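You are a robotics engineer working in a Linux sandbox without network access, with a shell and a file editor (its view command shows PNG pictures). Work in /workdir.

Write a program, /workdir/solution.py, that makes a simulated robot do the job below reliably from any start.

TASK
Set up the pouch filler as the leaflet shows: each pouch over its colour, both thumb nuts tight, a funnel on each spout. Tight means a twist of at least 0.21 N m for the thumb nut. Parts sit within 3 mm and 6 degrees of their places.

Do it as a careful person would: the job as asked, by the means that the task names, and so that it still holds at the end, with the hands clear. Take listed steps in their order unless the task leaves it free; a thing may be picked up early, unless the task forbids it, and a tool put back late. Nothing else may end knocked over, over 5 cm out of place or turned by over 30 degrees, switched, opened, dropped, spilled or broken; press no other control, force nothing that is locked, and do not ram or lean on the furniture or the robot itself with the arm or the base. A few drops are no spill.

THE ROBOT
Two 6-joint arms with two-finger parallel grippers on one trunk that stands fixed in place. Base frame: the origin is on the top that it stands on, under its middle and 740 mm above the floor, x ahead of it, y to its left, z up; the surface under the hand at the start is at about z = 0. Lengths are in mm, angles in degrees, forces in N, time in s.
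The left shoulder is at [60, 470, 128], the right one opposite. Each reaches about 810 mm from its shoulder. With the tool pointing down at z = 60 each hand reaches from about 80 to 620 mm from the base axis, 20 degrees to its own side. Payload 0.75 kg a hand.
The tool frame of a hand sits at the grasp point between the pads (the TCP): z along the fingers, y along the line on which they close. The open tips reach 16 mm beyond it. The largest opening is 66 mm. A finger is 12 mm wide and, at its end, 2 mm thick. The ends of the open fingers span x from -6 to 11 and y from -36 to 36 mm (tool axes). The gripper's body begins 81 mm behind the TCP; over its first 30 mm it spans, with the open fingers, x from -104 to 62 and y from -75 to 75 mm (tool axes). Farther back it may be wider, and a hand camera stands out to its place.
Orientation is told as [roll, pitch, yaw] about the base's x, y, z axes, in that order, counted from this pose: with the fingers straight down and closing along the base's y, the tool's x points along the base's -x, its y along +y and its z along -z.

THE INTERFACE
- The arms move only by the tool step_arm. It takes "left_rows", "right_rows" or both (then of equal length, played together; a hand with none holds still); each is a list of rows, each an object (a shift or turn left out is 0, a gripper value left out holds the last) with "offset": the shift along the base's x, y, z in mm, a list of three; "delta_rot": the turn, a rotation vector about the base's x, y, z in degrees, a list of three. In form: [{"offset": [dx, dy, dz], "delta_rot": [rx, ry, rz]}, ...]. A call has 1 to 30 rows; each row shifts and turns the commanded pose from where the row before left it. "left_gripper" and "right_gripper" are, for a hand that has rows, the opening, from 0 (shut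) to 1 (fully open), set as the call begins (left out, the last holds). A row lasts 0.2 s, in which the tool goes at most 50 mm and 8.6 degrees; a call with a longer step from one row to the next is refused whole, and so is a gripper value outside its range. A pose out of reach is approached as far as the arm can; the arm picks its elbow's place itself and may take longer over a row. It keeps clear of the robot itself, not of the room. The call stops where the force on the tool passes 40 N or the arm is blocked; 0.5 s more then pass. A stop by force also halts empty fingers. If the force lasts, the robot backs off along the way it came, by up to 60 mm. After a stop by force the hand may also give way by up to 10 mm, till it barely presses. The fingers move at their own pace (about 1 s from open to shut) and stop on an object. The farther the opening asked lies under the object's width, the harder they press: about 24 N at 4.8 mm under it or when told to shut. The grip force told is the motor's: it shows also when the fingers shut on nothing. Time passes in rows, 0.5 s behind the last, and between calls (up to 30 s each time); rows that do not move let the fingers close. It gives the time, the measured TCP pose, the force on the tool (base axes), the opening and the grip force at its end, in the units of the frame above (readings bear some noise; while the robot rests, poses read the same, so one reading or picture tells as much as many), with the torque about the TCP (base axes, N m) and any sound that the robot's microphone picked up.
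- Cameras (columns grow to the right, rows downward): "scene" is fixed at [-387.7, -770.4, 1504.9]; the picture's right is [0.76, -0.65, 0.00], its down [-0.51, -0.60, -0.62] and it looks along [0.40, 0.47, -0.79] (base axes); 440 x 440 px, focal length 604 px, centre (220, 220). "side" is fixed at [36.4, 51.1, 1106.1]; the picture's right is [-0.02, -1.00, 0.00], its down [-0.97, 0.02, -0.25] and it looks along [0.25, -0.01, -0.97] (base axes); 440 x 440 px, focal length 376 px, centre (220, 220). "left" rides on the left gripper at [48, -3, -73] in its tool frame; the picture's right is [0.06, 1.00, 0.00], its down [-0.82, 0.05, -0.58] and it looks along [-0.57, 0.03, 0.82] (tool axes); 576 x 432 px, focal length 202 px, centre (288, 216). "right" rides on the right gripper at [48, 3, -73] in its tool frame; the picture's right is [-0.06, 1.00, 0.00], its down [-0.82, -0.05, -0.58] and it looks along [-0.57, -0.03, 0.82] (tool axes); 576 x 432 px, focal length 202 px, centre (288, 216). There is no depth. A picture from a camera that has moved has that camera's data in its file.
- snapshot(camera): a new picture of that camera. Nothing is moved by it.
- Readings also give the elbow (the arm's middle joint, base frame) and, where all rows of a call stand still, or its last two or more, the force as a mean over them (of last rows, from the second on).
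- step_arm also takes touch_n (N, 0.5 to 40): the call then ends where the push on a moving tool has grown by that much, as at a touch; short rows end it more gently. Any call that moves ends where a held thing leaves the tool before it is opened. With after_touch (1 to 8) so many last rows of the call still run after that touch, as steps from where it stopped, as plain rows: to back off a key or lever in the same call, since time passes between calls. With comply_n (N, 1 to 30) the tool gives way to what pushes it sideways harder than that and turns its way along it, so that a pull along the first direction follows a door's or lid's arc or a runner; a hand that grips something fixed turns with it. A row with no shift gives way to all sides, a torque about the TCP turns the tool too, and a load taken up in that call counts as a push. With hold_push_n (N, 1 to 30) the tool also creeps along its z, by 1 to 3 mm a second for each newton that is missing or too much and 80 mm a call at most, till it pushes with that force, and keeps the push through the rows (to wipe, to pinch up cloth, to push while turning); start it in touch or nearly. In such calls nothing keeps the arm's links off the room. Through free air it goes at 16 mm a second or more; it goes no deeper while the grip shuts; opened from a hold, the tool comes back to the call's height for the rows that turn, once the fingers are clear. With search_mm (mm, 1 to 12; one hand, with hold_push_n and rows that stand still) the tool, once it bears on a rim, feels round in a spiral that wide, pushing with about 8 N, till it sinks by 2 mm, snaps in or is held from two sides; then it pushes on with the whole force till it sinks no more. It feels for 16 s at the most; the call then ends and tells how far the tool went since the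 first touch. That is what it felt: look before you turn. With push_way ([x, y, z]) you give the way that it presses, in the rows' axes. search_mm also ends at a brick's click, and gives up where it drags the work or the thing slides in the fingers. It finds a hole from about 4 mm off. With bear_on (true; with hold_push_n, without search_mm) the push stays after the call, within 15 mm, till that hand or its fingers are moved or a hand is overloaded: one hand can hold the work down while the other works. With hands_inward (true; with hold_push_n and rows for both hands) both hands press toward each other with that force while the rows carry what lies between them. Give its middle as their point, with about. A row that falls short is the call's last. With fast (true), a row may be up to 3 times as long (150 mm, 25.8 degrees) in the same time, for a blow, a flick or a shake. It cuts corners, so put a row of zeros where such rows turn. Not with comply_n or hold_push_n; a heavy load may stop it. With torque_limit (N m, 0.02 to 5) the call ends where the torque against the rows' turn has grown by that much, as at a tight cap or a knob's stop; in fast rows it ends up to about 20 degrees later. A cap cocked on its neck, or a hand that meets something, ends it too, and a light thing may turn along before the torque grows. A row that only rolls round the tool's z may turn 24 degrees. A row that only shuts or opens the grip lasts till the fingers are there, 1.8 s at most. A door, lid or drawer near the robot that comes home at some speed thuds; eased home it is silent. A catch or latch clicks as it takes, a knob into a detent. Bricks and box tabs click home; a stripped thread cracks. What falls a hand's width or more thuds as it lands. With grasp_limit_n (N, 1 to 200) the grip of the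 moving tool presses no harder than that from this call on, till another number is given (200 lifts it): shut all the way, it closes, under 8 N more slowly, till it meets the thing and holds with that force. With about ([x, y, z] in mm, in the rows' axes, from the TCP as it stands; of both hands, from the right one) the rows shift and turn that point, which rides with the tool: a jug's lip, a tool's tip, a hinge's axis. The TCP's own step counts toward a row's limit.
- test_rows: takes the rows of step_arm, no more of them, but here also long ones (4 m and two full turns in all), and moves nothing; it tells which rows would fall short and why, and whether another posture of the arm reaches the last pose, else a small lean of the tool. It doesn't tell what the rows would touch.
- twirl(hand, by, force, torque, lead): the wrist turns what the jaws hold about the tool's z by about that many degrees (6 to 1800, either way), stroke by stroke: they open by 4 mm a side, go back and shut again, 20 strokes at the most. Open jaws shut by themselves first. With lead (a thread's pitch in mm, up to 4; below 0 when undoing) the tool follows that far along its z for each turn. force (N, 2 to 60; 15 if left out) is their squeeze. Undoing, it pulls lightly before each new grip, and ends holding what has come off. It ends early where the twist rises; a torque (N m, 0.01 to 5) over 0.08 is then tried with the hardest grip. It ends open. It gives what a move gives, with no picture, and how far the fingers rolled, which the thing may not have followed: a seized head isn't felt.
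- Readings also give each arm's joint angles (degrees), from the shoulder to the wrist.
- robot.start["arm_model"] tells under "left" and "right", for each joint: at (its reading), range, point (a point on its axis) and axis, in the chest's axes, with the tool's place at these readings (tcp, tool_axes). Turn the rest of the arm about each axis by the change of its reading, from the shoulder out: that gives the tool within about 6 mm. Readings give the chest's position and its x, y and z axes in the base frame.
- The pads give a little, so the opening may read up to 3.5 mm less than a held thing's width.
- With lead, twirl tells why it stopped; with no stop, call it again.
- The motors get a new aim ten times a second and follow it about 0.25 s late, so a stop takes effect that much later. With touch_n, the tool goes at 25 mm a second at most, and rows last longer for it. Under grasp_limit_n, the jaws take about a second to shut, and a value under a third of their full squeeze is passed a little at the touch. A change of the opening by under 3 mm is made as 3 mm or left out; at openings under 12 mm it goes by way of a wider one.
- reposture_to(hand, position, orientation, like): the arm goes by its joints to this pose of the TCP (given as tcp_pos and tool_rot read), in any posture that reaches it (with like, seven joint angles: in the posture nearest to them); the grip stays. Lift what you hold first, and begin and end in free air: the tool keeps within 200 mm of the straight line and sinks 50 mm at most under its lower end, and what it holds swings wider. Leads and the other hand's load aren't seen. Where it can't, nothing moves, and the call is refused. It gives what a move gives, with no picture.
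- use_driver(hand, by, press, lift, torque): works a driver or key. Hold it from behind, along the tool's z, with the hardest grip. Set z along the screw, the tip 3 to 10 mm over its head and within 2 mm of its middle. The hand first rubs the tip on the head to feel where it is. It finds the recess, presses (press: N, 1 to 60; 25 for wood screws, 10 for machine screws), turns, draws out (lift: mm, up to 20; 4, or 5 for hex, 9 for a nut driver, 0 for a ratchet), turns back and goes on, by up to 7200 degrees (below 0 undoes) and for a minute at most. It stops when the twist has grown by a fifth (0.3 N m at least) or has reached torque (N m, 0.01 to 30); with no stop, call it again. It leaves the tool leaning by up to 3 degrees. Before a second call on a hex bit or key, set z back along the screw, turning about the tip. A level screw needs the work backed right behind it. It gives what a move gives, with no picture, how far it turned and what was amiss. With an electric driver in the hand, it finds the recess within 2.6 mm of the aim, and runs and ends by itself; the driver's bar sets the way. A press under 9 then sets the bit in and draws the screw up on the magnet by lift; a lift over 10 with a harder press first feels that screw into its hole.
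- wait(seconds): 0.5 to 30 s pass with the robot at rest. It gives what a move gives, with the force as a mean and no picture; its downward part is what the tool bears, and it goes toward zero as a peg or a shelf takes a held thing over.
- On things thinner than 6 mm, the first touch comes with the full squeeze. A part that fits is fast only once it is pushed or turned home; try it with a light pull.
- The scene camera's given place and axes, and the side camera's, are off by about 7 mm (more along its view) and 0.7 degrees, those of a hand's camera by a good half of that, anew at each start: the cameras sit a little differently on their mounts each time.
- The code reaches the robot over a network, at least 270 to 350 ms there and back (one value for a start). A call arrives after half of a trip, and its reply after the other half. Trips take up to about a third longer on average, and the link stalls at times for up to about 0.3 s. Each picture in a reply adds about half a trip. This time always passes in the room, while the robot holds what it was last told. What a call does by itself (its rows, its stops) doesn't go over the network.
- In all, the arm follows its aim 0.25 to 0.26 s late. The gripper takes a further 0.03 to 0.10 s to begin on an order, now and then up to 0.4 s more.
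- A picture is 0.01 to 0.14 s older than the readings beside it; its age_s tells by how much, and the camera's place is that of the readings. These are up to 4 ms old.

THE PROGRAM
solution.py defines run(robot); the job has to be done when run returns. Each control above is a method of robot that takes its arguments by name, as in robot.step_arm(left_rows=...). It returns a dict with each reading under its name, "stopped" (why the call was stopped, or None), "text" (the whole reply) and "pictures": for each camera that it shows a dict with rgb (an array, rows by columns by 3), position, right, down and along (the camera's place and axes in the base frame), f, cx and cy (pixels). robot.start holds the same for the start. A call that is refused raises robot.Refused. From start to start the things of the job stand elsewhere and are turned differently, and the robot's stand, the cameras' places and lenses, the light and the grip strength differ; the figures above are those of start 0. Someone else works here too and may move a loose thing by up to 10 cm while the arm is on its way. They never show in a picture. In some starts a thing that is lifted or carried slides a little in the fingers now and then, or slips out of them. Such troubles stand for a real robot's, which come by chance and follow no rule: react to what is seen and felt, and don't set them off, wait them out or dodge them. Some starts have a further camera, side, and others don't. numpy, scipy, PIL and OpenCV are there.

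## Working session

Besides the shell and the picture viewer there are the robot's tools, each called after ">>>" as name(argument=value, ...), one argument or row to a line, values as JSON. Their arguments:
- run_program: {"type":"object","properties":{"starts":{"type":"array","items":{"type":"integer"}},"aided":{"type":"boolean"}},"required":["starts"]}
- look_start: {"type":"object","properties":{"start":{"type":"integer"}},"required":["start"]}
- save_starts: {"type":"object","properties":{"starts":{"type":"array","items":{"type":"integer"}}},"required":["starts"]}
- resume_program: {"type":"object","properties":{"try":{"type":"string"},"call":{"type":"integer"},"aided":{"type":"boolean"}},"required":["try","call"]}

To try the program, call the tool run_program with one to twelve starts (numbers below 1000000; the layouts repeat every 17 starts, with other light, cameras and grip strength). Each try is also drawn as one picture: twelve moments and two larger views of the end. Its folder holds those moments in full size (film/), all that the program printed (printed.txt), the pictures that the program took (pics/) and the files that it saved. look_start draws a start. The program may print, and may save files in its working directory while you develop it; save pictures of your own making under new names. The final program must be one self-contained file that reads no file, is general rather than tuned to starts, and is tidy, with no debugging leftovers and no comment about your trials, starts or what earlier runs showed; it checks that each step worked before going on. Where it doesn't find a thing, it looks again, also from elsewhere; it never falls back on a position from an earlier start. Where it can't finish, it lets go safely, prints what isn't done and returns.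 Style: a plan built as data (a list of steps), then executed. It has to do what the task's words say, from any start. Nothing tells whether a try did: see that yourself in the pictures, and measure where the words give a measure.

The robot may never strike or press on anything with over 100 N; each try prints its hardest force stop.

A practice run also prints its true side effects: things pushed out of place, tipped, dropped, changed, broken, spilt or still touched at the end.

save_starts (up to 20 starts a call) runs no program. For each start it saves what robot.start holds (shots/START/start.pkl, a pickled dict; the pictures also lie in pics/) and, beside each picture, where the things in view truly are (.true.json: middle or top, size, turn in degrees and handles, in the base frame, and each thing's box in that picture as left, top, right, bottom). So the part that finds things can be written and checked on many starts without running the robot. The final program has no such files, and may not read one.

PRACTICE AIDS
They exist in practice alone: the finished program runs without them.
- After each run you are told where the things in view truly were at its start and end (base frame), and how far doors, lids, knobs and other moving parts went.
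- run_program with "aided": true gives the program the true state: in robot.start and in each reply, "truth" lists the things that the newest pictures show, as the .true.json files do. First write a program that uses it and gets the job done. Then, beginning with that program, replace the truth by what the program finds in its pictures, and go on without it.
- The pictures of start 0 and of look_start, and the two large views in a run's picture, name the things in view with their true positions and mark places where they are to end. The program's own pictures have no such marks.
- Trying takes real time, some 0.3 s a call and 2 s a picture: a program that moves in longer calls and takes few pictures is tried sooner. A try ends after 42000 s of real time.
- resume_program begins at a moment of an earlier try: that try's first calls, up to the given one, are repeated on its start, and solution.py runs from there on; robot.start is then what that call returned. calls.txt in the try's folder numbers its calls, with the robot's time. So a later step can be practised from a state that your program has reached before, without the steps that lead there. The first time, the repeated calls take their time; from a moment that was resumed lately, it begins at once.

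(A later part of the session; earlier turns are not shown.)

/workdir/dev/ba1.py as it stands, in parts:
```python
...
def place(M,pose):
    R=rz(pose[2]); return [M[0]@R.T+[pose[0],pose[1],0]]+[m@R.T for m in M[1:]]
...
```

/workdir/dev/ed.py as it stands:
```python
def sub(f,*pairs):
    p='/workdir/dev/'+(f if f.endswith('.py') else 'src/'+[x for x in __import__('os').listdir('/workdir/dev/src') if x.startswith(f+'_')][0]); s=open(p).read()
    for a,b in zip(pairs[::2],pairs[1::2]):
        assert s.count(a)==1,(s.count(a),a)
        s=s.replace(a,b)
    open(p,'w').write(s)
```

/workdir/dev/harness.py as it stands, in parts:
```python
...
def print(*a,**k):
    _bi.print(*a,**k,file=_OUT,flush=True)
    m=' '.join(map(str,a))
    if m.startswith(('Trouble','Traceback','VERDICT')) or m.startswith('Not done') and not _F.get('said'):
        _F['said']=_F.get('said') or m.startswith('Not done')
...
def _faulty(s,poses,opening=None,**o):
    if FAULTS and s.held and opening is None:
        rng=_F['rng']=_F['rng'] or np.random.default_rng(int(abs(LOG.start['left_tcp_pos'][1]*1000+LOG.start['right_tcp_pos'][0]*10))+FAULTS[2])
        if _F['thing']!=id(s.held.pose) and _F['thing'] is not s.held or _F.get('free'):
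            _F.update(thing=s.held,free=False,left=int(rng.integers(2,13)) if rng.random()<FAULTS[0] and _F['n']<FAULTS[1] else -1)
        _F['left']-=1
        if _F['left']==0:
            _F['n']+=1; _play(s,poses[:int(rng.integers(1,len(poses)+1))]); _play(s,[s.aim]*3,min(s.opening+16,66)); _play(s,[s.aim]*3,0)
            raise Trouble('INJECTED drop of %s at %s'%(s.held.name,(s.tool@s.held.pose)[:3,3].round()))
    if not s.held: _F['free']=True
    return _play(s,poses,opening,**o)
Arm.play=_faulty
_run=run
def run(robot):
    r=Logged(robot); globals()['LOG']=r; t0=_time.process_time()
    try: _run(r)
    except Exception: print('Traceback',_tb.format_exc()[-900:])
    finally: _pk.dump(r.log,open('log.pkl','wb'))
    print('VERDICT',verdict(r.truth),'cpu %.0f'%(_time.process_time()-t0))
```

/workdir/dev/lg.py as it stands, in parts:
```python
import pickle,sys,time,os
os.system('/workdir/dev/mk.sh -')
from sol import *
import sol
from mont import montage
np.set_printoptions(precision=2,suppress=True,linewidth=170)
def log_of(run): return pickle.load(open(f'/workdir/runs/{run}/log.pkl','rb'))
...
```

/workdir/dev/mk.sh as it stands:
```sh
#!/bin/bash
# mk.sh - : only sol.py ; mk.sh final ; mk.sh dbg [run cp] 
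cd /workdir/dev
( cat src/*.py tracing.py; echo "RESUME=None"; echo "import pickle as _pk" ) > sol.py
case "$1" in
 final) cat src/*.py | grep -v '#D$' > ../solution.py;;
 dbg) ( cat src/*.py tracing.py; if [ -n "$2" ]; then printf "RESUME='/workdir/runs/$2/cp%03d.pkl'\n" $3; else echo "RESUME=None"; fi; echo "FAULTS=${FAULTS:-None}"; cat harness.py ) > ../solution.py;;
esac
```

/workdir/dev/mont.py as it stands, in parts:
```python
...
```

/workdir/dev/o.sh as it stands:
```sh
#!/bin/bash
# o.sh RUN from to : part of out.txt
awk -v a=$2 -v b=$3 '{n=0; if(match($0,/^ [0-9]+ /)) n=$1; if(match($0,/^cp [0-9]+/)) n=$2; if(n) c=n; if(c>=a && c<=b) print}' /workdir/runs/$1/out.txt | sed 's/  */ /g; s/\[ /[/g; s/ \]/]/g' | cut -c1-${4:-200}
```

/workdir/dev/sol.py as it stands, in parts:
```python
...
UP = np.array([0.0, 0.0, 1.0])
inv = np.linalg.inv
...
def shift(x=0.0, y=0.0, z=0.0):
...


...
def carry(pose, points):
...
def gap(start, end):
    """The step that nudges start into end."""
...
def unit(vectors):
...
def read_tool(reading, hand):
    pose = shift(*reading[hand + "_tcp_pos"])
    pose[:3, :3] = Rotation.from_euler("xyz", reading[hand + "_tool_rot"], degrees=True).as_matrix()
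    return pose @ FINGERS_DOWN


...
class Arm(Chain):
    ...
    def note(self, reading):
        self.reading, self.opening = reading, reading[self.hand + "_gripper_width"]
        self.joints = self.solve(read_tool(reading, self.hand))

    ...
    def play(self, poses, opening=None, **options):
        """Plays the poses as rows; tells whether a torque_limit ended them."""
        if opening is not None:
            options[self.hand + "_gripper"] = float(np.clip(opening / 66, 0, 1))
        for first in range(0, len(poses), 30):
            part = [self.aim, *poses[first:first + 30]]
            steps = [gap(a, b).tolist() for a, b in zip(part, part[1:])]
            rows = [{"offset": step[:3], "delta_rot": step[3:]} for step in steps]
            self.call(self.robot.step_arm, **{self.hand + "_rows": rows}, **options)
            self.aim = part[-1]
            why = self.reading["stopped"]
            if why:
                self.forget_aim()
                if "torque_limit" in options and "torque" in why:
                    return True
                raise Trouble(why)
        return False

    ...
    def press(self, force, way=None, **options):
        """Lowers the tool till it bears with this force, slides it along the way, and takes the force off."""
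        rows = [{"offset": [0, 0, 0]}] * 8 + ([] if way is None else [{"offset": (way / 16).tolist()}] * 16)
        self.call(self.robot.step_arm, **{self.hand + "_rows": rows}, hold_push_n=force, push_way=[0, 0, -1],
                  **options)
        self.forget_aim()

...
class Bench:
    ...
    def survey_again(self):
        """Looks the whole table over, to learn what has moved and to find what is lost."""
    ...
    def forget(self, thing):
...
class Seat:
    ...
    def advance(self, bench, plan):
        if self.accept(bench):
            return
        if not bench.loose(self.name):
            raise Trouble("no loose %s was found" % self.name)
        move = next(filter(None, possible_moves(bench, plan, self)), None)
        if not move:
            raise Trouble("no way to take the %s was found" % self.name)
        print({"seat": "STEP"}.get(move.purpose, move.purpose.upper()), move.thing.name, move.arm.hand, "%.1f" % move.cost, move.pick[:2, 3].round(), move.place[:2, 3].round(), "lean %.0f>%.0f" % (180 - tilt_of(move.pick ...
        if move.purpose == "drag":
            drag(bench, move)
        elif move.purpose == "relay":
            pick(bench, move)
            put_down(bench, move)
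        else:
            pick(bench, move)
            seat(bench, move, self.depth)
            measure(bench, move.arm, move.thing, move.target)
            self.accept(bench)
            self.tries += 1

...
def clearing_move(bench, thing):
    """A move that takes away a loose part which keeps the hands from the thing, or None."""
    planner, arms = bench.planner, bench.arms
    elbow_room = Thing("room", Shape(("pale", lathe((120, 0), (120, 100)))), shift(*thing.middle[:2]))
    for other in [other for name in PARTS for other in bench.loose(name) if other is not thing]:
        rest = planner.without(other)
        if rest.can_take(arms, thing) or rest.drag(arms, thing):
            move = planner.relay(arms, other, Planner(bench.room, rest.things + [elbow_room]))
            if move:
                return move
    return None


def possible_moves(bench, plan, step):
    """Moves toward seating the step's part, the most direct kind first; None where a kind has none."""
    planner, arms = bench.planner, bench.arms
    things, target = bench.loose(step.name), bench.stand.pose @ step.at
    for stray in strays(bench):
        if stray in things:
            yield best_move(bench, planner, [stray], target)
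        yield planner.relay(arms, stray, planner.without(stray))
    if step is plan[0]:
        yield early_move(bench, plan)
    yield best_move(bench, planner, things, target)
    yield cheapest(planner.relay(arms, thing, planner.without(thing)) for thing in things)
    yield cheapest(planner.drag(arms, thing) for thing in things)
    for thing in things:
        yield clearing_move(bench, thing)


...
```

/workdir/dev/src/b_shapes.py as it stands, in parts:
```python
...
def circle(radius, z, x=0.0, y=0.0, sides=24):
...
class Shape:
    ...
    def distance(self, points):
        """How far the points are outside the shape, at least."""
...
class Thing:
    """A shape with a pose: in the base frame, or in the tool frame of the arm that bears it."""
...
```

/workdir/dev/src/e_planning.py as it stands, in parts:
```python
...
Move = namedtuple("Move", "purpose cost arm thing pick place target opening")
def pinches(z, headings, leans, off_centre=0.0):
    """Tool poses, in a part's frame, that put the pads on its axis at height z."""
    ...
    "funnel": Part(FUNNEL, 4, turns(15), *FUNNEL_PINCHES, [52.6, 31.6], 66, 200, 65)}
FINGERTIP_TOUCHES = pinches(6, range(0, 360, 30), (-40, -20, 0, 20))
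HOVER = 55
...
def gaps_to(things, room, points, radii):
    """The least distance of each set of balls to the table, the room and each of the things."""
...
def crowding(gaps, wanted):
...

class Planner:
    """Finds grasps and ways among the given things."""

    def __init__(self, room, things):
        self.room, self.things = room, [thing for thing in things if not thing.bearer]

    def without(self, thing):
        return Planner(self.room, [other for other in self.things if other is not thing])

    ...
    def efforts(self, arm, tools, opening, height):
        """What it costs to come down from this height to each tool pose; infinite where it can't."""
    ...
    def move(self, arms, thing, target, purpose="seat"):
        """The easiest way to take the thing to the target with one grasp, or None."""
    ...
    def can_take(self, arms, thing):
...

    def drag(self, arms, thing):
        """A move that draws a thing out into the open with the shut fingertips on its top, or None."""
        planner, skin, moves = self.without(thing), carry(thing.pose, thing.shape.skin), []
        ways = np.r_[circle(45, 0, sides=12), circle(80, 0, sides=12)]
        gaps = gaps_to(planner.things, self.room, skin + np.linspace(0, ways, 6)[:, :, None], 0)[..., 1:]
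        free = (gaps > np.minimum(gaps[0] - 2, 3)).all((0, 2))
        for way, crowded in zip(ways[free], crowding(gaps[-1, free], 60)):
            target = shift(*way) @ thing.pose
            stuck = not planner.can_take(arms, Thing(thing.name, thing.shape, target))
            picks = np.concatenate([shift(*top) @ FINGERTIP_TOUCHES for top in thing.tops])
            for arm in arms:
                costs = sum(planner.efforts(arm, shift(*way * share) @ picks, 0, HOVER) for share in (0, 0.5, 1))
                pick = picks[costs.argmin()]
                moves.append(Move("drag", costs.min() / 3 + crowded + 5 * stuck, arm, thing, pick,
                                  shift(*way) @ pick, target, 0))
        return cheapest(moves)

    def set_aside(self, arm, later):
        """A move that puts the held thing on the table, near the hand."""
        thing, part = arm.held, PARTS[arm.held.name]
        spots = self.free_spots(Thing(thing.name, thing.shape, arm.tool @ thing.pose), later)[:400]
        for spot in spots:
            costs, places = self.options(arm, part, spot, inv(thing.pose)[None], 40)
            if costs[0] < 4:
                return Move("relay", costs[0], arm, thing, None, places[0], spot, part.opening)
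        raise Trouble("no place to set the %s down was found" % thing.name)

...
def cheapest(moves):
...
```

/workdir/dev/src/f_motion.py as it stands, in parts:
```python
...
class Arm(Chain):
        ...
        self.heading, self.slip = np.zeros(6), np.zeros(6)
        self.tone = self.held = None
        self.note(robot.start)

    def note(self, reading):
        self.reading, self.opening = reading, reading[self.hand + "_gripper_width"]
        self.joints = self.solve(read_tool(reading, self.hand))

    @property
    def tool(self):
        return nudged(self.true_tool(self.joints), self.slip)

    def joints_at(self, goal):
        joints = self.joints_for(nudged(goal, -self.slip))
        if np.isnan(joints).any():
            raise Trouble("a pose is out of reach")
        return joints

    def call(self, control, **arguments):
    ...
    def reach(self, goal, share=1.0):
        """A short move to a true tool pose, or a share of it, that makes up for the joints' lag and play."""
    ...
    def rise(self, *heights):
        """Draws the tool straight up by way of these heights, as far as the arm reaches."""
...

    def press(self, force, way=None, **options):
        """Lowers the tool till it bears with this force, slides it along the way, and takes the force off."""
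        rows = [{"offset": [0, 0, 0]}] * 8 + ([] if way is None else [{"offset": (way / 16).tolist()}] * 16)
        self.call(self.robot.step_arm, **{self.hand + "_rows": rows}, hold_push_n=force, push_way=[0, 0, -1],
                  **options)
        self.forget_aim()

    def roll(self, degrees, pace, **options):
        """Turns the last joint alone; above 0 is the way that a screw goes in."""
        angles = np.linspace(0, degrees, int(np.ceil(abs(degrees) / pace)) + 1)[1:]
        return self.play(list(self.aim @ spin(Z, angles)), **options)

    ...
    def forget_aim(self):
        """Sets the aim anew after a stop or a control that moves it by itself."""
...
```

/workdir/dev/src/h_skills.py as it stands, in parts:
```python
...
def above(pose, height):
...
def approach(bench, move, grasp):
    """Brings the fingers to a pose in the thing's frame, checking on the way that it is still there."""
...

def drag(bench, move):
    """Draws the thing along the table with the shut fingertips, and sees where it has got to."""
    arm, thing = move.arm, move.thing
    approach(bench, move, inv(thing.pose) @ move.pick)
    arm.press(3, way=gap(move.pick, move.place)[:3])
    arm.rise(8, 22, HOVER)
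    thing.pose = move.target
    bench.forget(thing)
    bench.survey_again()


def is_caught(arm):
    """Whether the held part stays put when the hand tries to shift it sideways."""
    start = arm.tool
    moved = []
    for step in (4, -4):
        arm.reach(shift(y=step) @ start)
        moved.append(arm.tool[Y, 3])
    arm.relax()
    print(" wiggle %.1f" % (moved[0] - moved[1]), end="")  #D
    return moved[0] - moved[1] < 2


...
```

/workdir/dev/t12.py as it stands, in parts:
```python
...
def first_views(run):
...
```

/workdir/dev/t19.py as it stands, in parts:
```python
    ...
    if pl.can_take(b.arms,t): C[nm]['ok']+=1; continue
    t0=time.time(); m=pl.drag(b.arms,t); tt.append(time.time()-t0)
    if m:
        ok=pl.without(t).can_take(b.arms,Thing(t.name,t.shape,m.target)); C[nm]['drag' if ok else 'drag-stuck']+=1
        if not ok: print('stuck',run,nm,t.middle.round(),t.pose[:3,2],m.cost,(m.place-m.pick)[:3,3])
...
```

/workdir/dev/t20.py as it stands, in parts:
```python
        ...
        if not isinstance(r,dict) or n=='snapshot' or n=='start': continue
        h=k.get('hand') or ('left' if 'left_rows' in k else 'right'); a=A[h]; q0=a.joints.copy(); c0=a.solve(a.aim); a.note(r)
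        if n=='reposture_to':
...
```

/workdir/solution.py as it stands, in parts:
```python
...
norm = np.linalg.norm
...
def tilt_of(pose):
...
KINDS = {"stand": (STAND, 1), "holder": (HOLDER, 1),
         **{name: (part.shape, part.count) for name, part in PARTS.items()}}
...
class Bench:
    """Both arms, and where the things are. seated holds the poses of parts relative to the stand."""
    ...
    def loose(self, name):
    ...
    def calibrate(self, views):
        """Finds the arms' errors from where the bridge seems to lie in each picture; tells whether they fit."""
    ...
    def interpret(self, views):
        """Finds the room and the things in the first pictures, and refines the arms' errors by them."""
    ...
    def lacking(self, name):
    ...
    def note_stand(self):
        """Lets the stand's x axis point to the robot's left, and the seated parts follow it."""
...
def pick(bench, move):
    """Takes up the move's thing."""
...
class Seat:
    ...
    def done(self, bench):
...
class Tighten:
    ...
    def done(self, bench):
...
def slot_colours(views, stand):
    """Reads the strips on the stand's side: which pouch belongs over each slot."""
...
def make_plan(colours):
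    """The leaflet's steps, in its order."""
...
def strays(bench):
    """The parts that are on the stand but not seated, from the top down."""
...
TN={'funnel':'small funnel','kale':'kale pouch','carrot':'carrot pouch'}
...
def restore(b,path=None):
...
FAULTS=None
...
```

>>> run_program(
  starts=[36,40,46],
  aided=true,
)

```text
start 36: the program ran to its end; ended at 477 s after 234 calls; force stops 0; side effects: none; picture: runs/022_start36/film.png
truly, at the start (base frame, mm): filling stand middle [369.0, -7.0, 71.0], turned -88.0 degrees; pouch rack middle [283.0, 312.0, 20.0], turned -84.0 degrees; blue bridge middle [256.0, -24.0, 5.0], turned -92.0 degrees; empty kale pouch middle [122.0, -85.0, 60.0], turned 122.0 degrees; small funnel middle [168.0, 194.0, 28.0], turned -93.0 degrees; empty kale pouch middle [235.0, -330.0, 60.0], turned -133.0 degrees; small funnel middle [420.0, 425.0, 28.0], turned -38.0 degrees; empty carrot pouch middle [411.0, -323.0, 60.0], turned 55.0 degrees; small funnel middle [377.0, 198.0, 21.0], turned 155.0 degrees; empty carrot pouch middle [453.0, -232.0, 60.0], turned -175.0 degrees; small funnel middle [493.0, 155.0, 28.0], turned 53.0 degrees; thumb nut middle [108.0, 16.0, 10.0], turned -15.0 degrees; thumb nut middle [486.0, -20.0, 10.0], turned 127.0 degrees; funnel holder middle [461.0, 292.0, 7.0], turned -94.0 degrees; leaflet middle [642.0, -5.0, 133.0], turned -90.0 degrees; pusher middle [398.0, -455.0, 39.0], turned -90.0 degrees
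truly, at the end (base frame, mm): filling stand middle [369.0, -7.0, 71.0], turned -88.0 degrees; pouch rack middle [283.0, 312.0, 20.0], turned -84.0 degrees; blue bridge middle [247.0, -69.0, 5.0], turned -85.0 degrees; empty kale pouch middle [122.0, -85.0, 60.0], turned 122.0 degrees; small funnel middle [168.0, 194.0, 28.0], turned -93.0 degrees; empty kale pouch middle [235.0, -330.0, 60.0], turned -133.0 degrees; small funnel middle [420.0, 425.0, 28.0], turned -38.0 degrees; empty carrot pouch middle [411.0, -323.0, 60.0], turned 55.0 degrees; small funnel middle [377.0, 198.0, 21.0], turned 155.0 degrees; empty carrot pouch middle [453.0, -232.0, 60.0], turned -175.0 degrees; small funnel middle [493.0, 155.0, 28.0], turned 53.0 degrees; thumb nut middle [108.0, 16.0, 10.0], turned -15.0 degrees; thumb nut middle [480.0, -60.0, 10.0], turned 142.0 degrees; auger middle [288.0, -460.0, 49.0], turned -90.0 degrees; pusher middle [398.0, -455.0, 39.0], turned -90.0 degrees; leaflet middle [642.0, -5.0, 133.0], turned -90.0 degrees
53: VERDICT before bridge way [-40. -69.] lean 0 [([256.0, -24.0, 5.0], 0, -92.0)]
144: VERDICT after [([247.0, -69.0, 5.0], 0, -85.0)]
144: VERDICT before nut way [  0. -45.] lean 20 [([486.0, -20.0, 10.0], 0, 127.0)]
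234: VERDICT after [([480.0, -60.0, 10.0], 0, 142.0)]
234: Traceback Traceback (most recent call last):
  File "solution.py", line 2025, in run
    try: _run(r)
         ~~~~^^^
  File "solution.py", line 2043, in _run
    pick(b,m); put_down(b,m)
    ~~~~^^^^^
  File "solution.py", line 1508, in pick
    arm, thing = move.arm, move.thing
                 ^^^^^^^^
AttributeError: 'NoneType' object has no attribute 'arm'

234: VERDICT r330.5y4 b181.4y3 p250.4y-60 f258.8 p274.5y45 f370.7 p234.1y53 f174.8t72 p161.8y3 f190.7 n313.3 n192.9 cpu 65

start 40: the program ran to its end; ended at 1085 s after 515 calls; force stops 0; side effects: none; picture: runs/022_start40/film.png
truly, at the start (base frame, mm): filling stand middle [359.0, 12.0, 71.0], turned -93.0 degrees; pouch rack middle [309.0, 373.0, 20.0], turned -90.0 degrees; blue bridge middle [235.0, 46.0, 5.0], turned -92.0 degrees; empty kale pouch middle [188.0, -231.0, 60.0], turned 58.0 degrees; small funnel middle [80.0, 214.0, 28.0], turned 125.0 degrees; empty kale pouch middle [460.0, -364.0, 60.0], turned 61.0 degrees; small funnel middle [418.0, 489.0, 28.0], turned -136.0 degrees; empty carrot pouch middle [422.0, -251.0, 60.0], turned 89.0 degrees; small funnel middle [531.0, 444.0, 28.0], turned -174.0 degrees; empty carrot pouch middle [313.0, -229.0, 60.0], turned -140.0 degrees; small funnel middle [602.0, 255.0, 28.0], turned -41.0 degrees; thumb nut middle [468.0, 169.0, 10.0], turned -174.0 degrees; thumb nut middle [471.0, -158.0, 10.0], turned -177.0 degrees; funnel holder middle [448.0, 295.0, 7.0], turned -90.0 degrees; pusher middle [398.0, -455.0, 39.0], turned -90.0 degrees; auger middle [288.0, -460.0, 49.0], turned -90.0 degrees
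truly, at the end (base frame, mm): filling stand middle [359.0, 12.0, 71.0], turned -93.0 degrees; pouch rack middle [309.0, 373.0, 20.0], turned -90.0 degrees; blue bridge middle [212.0, 30.0, 5.0], turned -92.0 degrees; empty kale pouch middle [188.0, -231.0, 60.0], turned 58.0 degrees; small funnel middle [113.0, 208.0, 20.0], turned -40.0 degrees; empty kale pouch middle [460.0, -364.0, 60.0], turned 61.0 degrees; small funnel middle [418.0, 489.0, 28.0], turned -136.0 degrees; empty carrot pouch middle [422.0, -251.0, 60.0], turned 89.0 degrees; small funnel middle [531.0, 444.0, 28.0], turned -174.0 degrees; empty carrot pouch middle [63.0, -238.0, 15.0], turned 90.0 degrees; small funnel middle [602.0, 255.0, 28.0], turned -41.0 degrees; thumb nut middle [490.0, 134.0, 10.0], turned -174.0 degrees; thumb nut middle [471.0, -158.0, 10.0], turned -177.0 degrees; auger middle [288.0, -460.0, 49.0], turned -90.0 degrees; pusher middle [398.0, -455.0, 39.0], turned -90.0 degrees; beaker middle [488.0, -465.0, 50.0], turned -90.0 degrees
53: VERDICT before bridge way [-39. -22.] lean 0 [([235.0, 46.0, 5.0], 0, -92.0)]
140: VERDICT after [([212.0, 30.0, 5.0], 0, -92.0)]
140: VERDICT before nut way [ 22. -39.] lean 0 [([468.0, 169.0, 10.0], 0, -174.0)]
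230: VERDICT after [([490.0, 134.0, 10.0], 0, -174.0)]
264: VERDICT before carrot way [-22.  39.] lean 0 [([63.0, -237.0, 15.0], 99, 92.0)]
350: VERDICT after [([63.0, -238.0, 15.0], 99, 90.0)]
381: VERDICT before funnel way [-45.   0.] lean 0 [([99.0, 184.0, 20.0], 72, -90.0)]
475: VERDICT after [([99.0, 183.0, 20.0], 72, -90.0)]
507: VERDICT collar [([113.0, 208.0, 20.0], 72, -40.0)]
515: VERDICT r364.5y3 b190.0 p229.6y61 f302.3t72 p309.4y64 f413.2 p190.4y-88 f403.2 p339.6y-87t99 f310.1 n180.5 n177.2 cpu 120

start 46: the program ran to its end; ended at 482 s after 234 calls; force stops 0; side effects: none; picture: runs/022_start46/film.png
truly, at the start (base frame, mm): filling stand middle [357.0, -5.0, 71.0], turned -90.0 degrees; pouch rack middle [184.0, 280.0, 20.0], turned -10.0 degrees; blue bridge middle [192.0, -18.0, 5.0], turned -85.0 degrees; empty kale pouch middle [262.0, -359.0, 60.0], turned 47.0 degrees; small funnel middle [481.0, 397.0, 28.0], turned 35.0 degrees; empty kale pouch middle [403.0, -329.0, 60.0], turned 7.0 degrees; small funnel middle [647.0, 284.0, 28.0], turned 158.0 degrees; empty carrot pouch middle [257.0, -261.0, 60.0], turned 12.0 degrees; small funnel middle [397.0, 244.0, 33.0], turned -92.0 degrees; empty carrot pouch middle [453.0, -237.0, 60.0], turned -140.0 degrees; small funnel middle [562.0, 289.0, 28.0], turned -24.0 degrees; thumb nut middle [480.0, 145.0, 10.0], turned -162.0 degrees; thumb nut middle [481.0, 6.0, 10.0], turned 54.0 degrees; funnel holder middle [440.0, 285.0, 7.0], turned -92.0 degrees; leaflet middle [648.0, -13.0, 133.0], turned -90.0 degrees; auger middle [288.0, -460.0, 49.0], turned -90.0 degrees
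truly, at the end (base frame, mm): filling stand middle [357.0, -5.0, 71.0], turned -90.0 degrees; pouch rack middle [184.0, 280.0, 20.0], turned -10.0 degrees; blue bridge middle [158.0, -19.0, 5.0], turned -84.0 degrees; empty kale pouch middle [262.0, -359.0, 60.0], turned 47.0 degrees; small funnel middle [481.0, 397.0, 28.0], turned 35.0 degrees; empty kale pouch middle [403.0, -329.0, 60.0], turned 7.0 degrees; small funnel middle [647.0, 284.0, 28.0], turned 158.0 degrees; empty carrot pouch middle [257.0, -261.0, 60.0], turned 12.0 degrees; small funnel middle [397.0, 244.0, 33.0], turned -92.0 degrees; empty carrot pouch middle [453.0, -237.0, 60.0], turned -140.0 degrees; small funnel middle [562.0, 289.0, 28.0], turned -24.0 degrees; thumb nut middle [480.0, 145.0, 10.0], turned -162.0 degrees; thumb nut middle [481.0, 18.0, 14.0], turned 18.0 degrees; auger middle [288.0, -460.0, 49.0], turned -90.0 degrees; pusher middle [398.0, -455.0, 39.0], turned -90.0 degrees; funnel holder middle [440.0, 285.0, 7.0], turned -92.0 degrees
53: VERDICT before bridge way [-45.   0.] lean 0 [([192.0, -18.0, 5.0], 0, -85.0)]
148: VERDICT after [([158.0, -19.0, 5.0], 0, -84.0)]
148: VERDICT before nut way [ 0. 45.] lean 20 [([481.0, 6.0, 10.0], 0, 54.0)]
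234: VERDICT after [([480.0, 145.0, 10.0], 0, -162.0), ([481.0, 18.0, 14.0], 90, 18.0)]
234: Traceback Traceback (most recent call last):
  File "solution.py", line 2025, in run
    try: _run(r)
         ~~~~^^^
  File "solution.py", line 2043, in _run
    pick(b,m); put_down(b,m)
    ~~~~^^^^^
  File "solution.py", line 1508, in pick
    arm, thing = move.arm, move.thing
                 ^^^^^^^^
AttributeError: 'NoneType' object has no attribute 'arm'

234: VERDICT r333.5y80 b232.3y6 p285.1y47 f360.5 p243.2y7 f374.0 p198.0y12 f203.9 p175.6y40 f316.1 n178.2 n217.1t90 cpu 61
```

```bash
cd /workdir/dev; cat > t15.py <<'E'
from lg import *
for run in '022_start40','022_start46','022_start36':
  L=log_of(run)
  for i,(n,k,r) in enumerate(L):
    if n=='step_arm' and 'hold_push_n' in k and max(len(k.get(h+'_rows',[])) for h in('left','right'))>8:
        h='left' if 'left_rows' in k else 'right'
        print(run,i,h,'way',np.sum([x['offset'] for x in k[h+'_rows']],0))
        for j in (i-1,i):
            q=L[j][2]; print('   ',q[h+'_tcp_pos'],q[h+'_tool_rot'],q[h+'_force'],q[h+'_gripper_width'],q['time'])
        print('   ',r['text'][:260].replace('\n',' | ') if r['stopped'] else '')
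E
python3 t15.py; ./o.sh 022_start40 264 290 170;  ./o.sh 022_start40 381 410 170
```

```text
022_start40 65 left way [-38.97 -22.5    0.  ]
    [246.0, 50.5, 27.7] [2.8, -1.8, -0.5] [-0.1, -0.4, 1.7] 0.0 129.9
    [215.4, 33.1, 25.2] [3.0, -2.2, -0.2] [0.5, 5.1, 5.0] 0.0 135.5
    
022_start40 154 left way [ 22.5  -38.97   0.  ]
    [472.7, 173.5, 37.6] [3.1, -1.8, 29.3] [-0.4, -0.4, 0.4] 0.0 321.2
    [494.6, 137.1, 34.6] [3.0, -2.1, 28.9] [-5.5, 4.2, 4.6] 0.0 326.9
    
022_start40 275 right way [-22.5   38.97   0.  ]
    [52.8, -231.4, 47.8] [3.9, 2.2, 52.6] [0.5, 0.5, 2.6] 0.0 582.8
    [32.2, -198.5, 32.1] [3.2, 2.9, 52.7] [0.5, -2.2, 0.2] 0.0 588.5
    
022_start40 392 left way [-45.   0.   0.]
    [112.5, 190.6, 63.4] [0.4, -0.1, -2.2] [-0.7, 3.4, 12.5] 0.0 824.4
    [68.3, 190.2, 45.9] [0.7, -0.1, -2.5] [0.2, 0.5, 1.5] 0.0 830.0
    
022_start46 69 left way [-45.   0.   0.]
    [196.5, -11.9, 29.2] [1.2, 2.5, 33.1] [0.8, -1.4, -3.0] 0.0 137.6
    [161.9, -14.0, 27.9] [0.1, 2.5, 33.7] [2.6, -2.9, 3.6] 0.0 143.3
    
022_start46 161 left way [ 0. 45.  0.]
    [482.0, 13.3, 40.5] [-3.4, -19.6, -56.2] [-3.9, 3.1, -1.0] 0.0 336.3
    [477.7, 50.4, 20.3] [-3.8, -19.5, -56.7] [4.5, -5.2, 3.4] 0.0 341.9
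    
022_start36 68 left way [-40.   -69.28   0.  ]
    [251.4, 93.4, 28.9] [0.7, -0.7, -177.0] [-0.2, 0.8, 1.4] 0.0 136.6
    [217.4, 28.6, 27.2] [0.7, -0.4, -176.7] [0.6, 3.2, 3.9] 0.0 142.2
    
022_start36 159 right way [  0. -45.   0.]
    [482.8, -18.5, 43.0] [4.6, -21.0, 27.5] [-0.2, -1.0, 0.2] 0.0 330.4
    [479.4, -57.3, 38.7] [4.6, -21.0, 27.7] [3.0, 4.7, 5.1] 0.0 336.0
    
 267 approach carrot s0.93/80 e[-3.2 3.1 0.8] y-1.3 t97.9/99 slip [0.4 0.1 -1.3 -0.1 0.2 0.]
 269 approach carrot s0.96/78 e[-2.8 3.3 -0.1] y-1.4 t98.8/99 slip [0.6 0.6 -2. -0. 0. -0.]
 272 approach carrot s0.94/77 e[-3.3 3.4 0.7] y-1.4 t98.4/99 slip [0.1 0.5 -1.5 -0.1 0.1 -0.1]
scene sta[361 5] rac[315 366] hol[454 287] kal[457 -372] kal[187 -236] car[421 -260] nut[471 -167] fun[609 245] fun[426 482] fun[539 435] fun[84 211] bri[214 25] nut[493 
VERDICT after [([63.0, -238.0, 15.0], 99, 90.0)]
 385 approach funnel s0.88/43 e[2.2 4. 0.2] y0.0 t72.4/72 slip [1.3 0.8 -0.1 0. 0.2 -0.1]
 387 approach funnel s0.88/40 e[1.9 3.7 0.9] y0.0 t72.0/72 slip [0.9 0.7 -0. -0. 0.1 -0.1]
 389 approach funnel s0.83/39 e[1.9 3.5 1.1] y0.0 t71.8/72 slip [0.8 0.3 0.5 -0. 0.2 -0.2]
scene sta[361 5] rac[315 366] hol[454 287] kal[458 -373] kal[187 -236] car[421 -259] nut[471 -167] fun[609 245] fun[426 482] fun[538 435] bri[214 25] nut[493 126] car[62 
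VERDICT after [([99.0, 183.0, 20.0], 72, -90.0)]
```

```bash
cd /workdir/dev; python3 - <<'E'
from ed import sub
s=open('src/b_shapes.py').read()
old=s[s.index('    @property\n    def tops'):s.index('    @property\n    def pivot')]
sub('b',old,'''    def top_over(self, points):
        """The points of its upper side above or below these, and of the table where it has none."""
        columns = points[:, None] * (1, 1, 0) + np.outer(np.arange(self.middle[Z] + 60, 0, -1), UP)
        inside = self.shape.distance(carry(inv(self.pose), columns)) < 0
        return columns[np.arange(len(points)), np.where(inside.any(1), inside.argmax(1), -1)]

''')
s=open('src/e_planning.py').read()
old=s[s.index('    def drag(self'):s.index('    def set_aside')]
sub('e',old,'''    def nudge(self, arms, thing):
        """A move that pushes a thing out into the open with the shut fingertips, or None."""
        planner, skin, moves = self.without(thing), carry(thing.pose, thing.shape.skin), []
        ways = np.r_[circle(45, 0, sides=12), circle(90, 0, sides=12)]
        gaps = gaps_to(planner.things, self.room, skin + np.linspace(0, ways, 6)[:, :, None], 0)[..., 1:]
        free = (gaps > np.minimum(gaps[0] - 2, 3)).all((0, 2))
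        for way, crowded in zip(ways[free], crowding(gaps[-1, free], 60)):
            target = shift(*way) @ thing.pose
            stuck = not planner.can_take(arms, Thing(thing.name, thing.shape, target))
            for (start, end, doubt), arm in itertools.product(strokes(thing, way), arms):
                picks, places = shift(*start) @ FINGERTIPS, shift(*end) @ FINGERTIPS
                costs = (self.efforts(arm, picks, 0, HOVER) + planner.efforts(arm, (picks + places) / 2, 0, 0)
                         + planner.efforts(arm, places, 0, HOVER)) / 6 + doubt + crowded + 5 * stuck
                best = costs.argmin()
                moves.append(Move("nudge", costs[best], arm, thing, picks[best], places[best], target, 0))
        return cheapest(moves)

''','FINGERTIP_TOUCHES = pinches(6, range(0, 360, 30), (-40, -20, 0, 20))','FINGERTIPS = pinches(9, range(0, 360, 30), (-40, -20, 0, 20))',
'''class Planner:''','''def strokes(thing, way):
    """Starts and ends for fingertips that are to move the thing this way, with the doubt that they will.

    They start behind it, on its rear edge, or on its top, where only friction takes it along.
    """
    shape = thing.shape
    for along in (0, -0.7, 0.7) if shape.long else (0,):
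        middle = thing.middle + along * shape.radius * thing.pose[:3, X]
        line = thing.top_over(middle - np.outer(np.arange(0, 2 * shape.radius + 20, 3), unit(way)))
        edge = (line[:, Z] > 1).sum()
        yield line[edge + 3], line[edge] + way, 0
        for start, doubt in (line[max(edge - 2, 0)], 2), (line[0], 6):
            yield start, start + way - min(9, start[Z]) * UP, doubt


class Planner:''')
s=open('src/h_skills.py').read()
old=s[s.index('def drag(bench'):s.index('def is_caught')]
sub('h',old,'''def nudge(bench, move):
    """Pushes the thing along the table with the shut fingertips, and sees where it has got to."""
    arm, thing = move.arm, move.thing
    grasp, stroke = inv(thing.pose) @ move.pick, gap(move.pick, move.place)[:3]
    approach(bench, move, grasp)
    arm.reach(above(thing.pose @ grasp, stroke[Z]))
    arm.reach(shift(*stroke) @ thing.pose @ grasp)
    arm.rise(8, 22, HOVER)
    thing.pose = move.target
    bench.forget(thing)
    bench.survey_again()


''')
s=open('src/f_motion.py').read()
old=s[s.index('    def press(self'):s.index('    def roll(')]
sub('f',old,'''    def press(self, force, **options):
        """Lowers the tool till it bears with this force, then takes the force off."""
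        self.call(self.robot.step_arm, **{self.hand + "_rows": [{"offset": [0, 0, 0]}] * 8},
                  hold_push_n=force, push_way=[0, 0, -1], **options)
        self.forget_aim()

''')
sub('i','''        if move.purpose == "drag":
            drag(bench, move)''','''        if move.purpose == "nudge":
            nudge(bench, move)''','rest.drag(arms','rest.nudge(arms','planner.drag(arms','planner.nudge(arms')
E
sed -i 's/pl.drag(/pl.nudge(/' t19.py; sed -i "s/C\[nm\]\['drag' if ok else 'drag-stuck'\]+=1/st=m.pick[2,3]-m.place[2,3]; kind='behind' if st<1 else 'top' if norm((m.pick@shift(*PAD))[:2,3]-t.middle[:2])<3 else 'edge'; C[nm][kind+('' if ok else '-stuck')]+=1/" t19.py; time python3 t19.py
```

```text
stuck 020_start35 pouch [ 359. -231.   14.] [-0.2   0.97 -0.14] 8.36639885806424 [54.  0.  0.]
none 020_start36 pouch [253. -95.  14.] [-0.32  0.94 -0.14] [364.  -9.  70.]
none 020_start36 pouch [ 367. -241.   14.] [ 0.31  0.94 -0.14] [364.  -9.  70.]
stuck 020_start38 funnel [420. 214.  21.] [-0.31 -0.9   0.31] 10.192859536446587 [-45.   0.  -9.]
stuck 020_start40 pouch [493. -62.  14.] [ 0.87 -0.47 -0.14] 14.788576241220948 [  0. -45.  -9.]
stuck 020_start40 funnel [475.  48.  21.] [-0.94 -0.17  0.31] 7.186554279843584 [ 27.   -46.77   0.  ]
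stuck 020_start42 rack [385. 486.  20.] [0. 0. 1.] 9.454436785872385 [45.  0. -9.]
stuck 021_start45 funnel [473.  95.  21.] [-0.36  0.88  0.31] 6.938573732269628 [ 27.   -46.77   0.  ]
none 021_start48 pouch [ 238. -176.   14.] [ 0.68  0.72 -0.14] [353.  12.  70.]
stuck 021_start48 funnel [466.  58.  21.] [-0.95 -0.02  0.31] 14.001809589235558 [45.  0. -9.]
stuck 021_start48 funnel [465.  29.  21.] [-0.84  0.44  0.31] 7.275849975464633 [ 27.   -46.77   0.  ]
stuck 021_start50 funnel [619. 309.  21.] [0.81 0.49 0.31] 6.179308829657259 [54.  0.  0.]
none 021_start51 pouch [224. 128.  14.] [-0.59  0.8  -0.14] [363.  47.  70.]
stuck 021_start51 funnel [509. 260.  21.] [0.88 0.36 0.31] 8.521641192017396 [99.  0.  0.]
none 021_start53 pouch [111.  16.  14.] [-0.69 -0.71 -0.14] [364. -10.  70.]
stuck 021_start53 funnel [499.   1.  21.] [-0.94  0.12  0.31] 8.929251090954667 [-27.   -46.77   0.  ]
none 021_start54 funnel [443.  45.  21.] [0.17 0.94 0.31] [355. -12.  70.]
stuck 021_start54 funnel [446.  57.  21.] [0.09 0.95 0.31] 8.55089317452158 [  0. -54.   0.]
rack {'ok': 70, 'edge-stuck': 1}
pouch {'ok': 224, 'behind': 24, 'behind-stuck': 1, 'none': 5, 'edge': 10, 'top-stuck': 1}
bridge {'ok': 47, 'edge': 2, 'behind': 5}
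nut {'ok': 112, 'behind': 2}
funnel {'ok': 171, 'top': 5, 'behind': 10, 'edge-stuck': 1, 'behind-stuck': 7, 'edge': 2, 'top-stuck': 1, 'none': 1}
2.156078610664759 17.175033569335938
real	3m18.270s
user	6m23.101s
sys	0m0.585s
```

```bash
cd /workdir/dev; python3 - <<'E'
from ed import sub
sub('harness.py','''    if FAULTS and s.held and opening is None:''','''    if FAULTS and s.held and opening is None and len(poses)>=5:''','int(rng.integers(2,13))','int(rng.integers(2,6))',
'''Arm.play=_faulty
''','''Arm.play=_faulty
_possible=possible_moves
def possible_moves(b,plan,step):
    if FAULTS and FAULTS[3:]:
        for t in b.loose(step.name):
            if tilt_of(t.pose)>60 and t not in strays(b) and not _F.get(t.name): _F[t.name]=1; yield b.planner.nudge(b.arms,t)
    yield from _possible(b,plan,step)
_nudge=nudge
def nudge(b,m):
    T=lambda:[(x['centre'],x['tilt']) for x in LOG.truth or [] if TN.get(m.thing.name,m.thing.name) in x['name'] and norm(x['centre']-m.thing.middle)<110]
    A=T(); _nudge(b,m); print('VERDICT nudge',m.thing.name,(m.place-m.pick)[:3,3].round(),A,T())
''')
E
FAULTS="(0.3,3,2,1)" ./mk.sh dbg; python3 -c "
import ast;ast.parse(open('/workdir/solution.py').read())"; rm -rf /workdir/runs/022*; cat > t15.py <<'E'
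from t7 import *
from t12 import first_views
for run in '020_start36','021_start48':
    b,V,T=first_views(run); t0=time.time(); print(b.calibrate(V)); b.interpret(V); b.note_stand(); print([b.lacking(n) for n in KINDS],time.time()-t0)
    plan=make_plan(slot_colours(V,b.stand)); m=next(filter(None,possible_moves(b,plan,plan[0]))); print(m.purpose,m.thing.name,m.cost,time.time()-t0)
for run,n in ('021_start46',819),('021_start48',923),('021_start43',249):
    L=log_of(run)
    class R: start=L[0][2]
    b=Bench(R); _,plan=restore(b,f'/workdir/runs/{run}/cp{n}.pkl'); step=next(s for s in plan if not s.done(b)); t0=time.time()
    m=next(filter(None,possible_moves(b,plan,step)),None); print(m and (m.purpose,m.thing.name,m.cost,m.pick[:3,3],m.place[:3,3]),time.time()-t0)
E
python3 t15.py
```

```text
True
[0, 0, 0, 0, 0, 0, 0, 0] 17.059667348861694
greenness [-3.16 -2.5   5.98  6.37]
relay bridge 3.0818676139141212 18.2366304397583
True
[0, 0, 0, 0, 0, 0, 0, 0] 17.07308340072632
greenness [-3.58 -3.49  6.65  7.12]
relay bridge 3.5079125649440916 18.254513025283813
('nudge', 'carrot', np.float64(1.7565834512564047), array([ 556.41, -183.09,   21.8 ]), array([ 506.91, -268.82,   21.8 ])) 0.7594897747039795
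('nudge', 'funnel', np.float64(7.147816305384854), array([651.16, 251.71,  67.36]), array([651.16, 341.71,  58.36])) 0.7299213409423828
('nudge', 'rack', np.float64(8.161667205585992), array([501.35, 302.7 ,  22.62]), array([447.35, 302.7 ,  22.62])) 8.685157537460327
```

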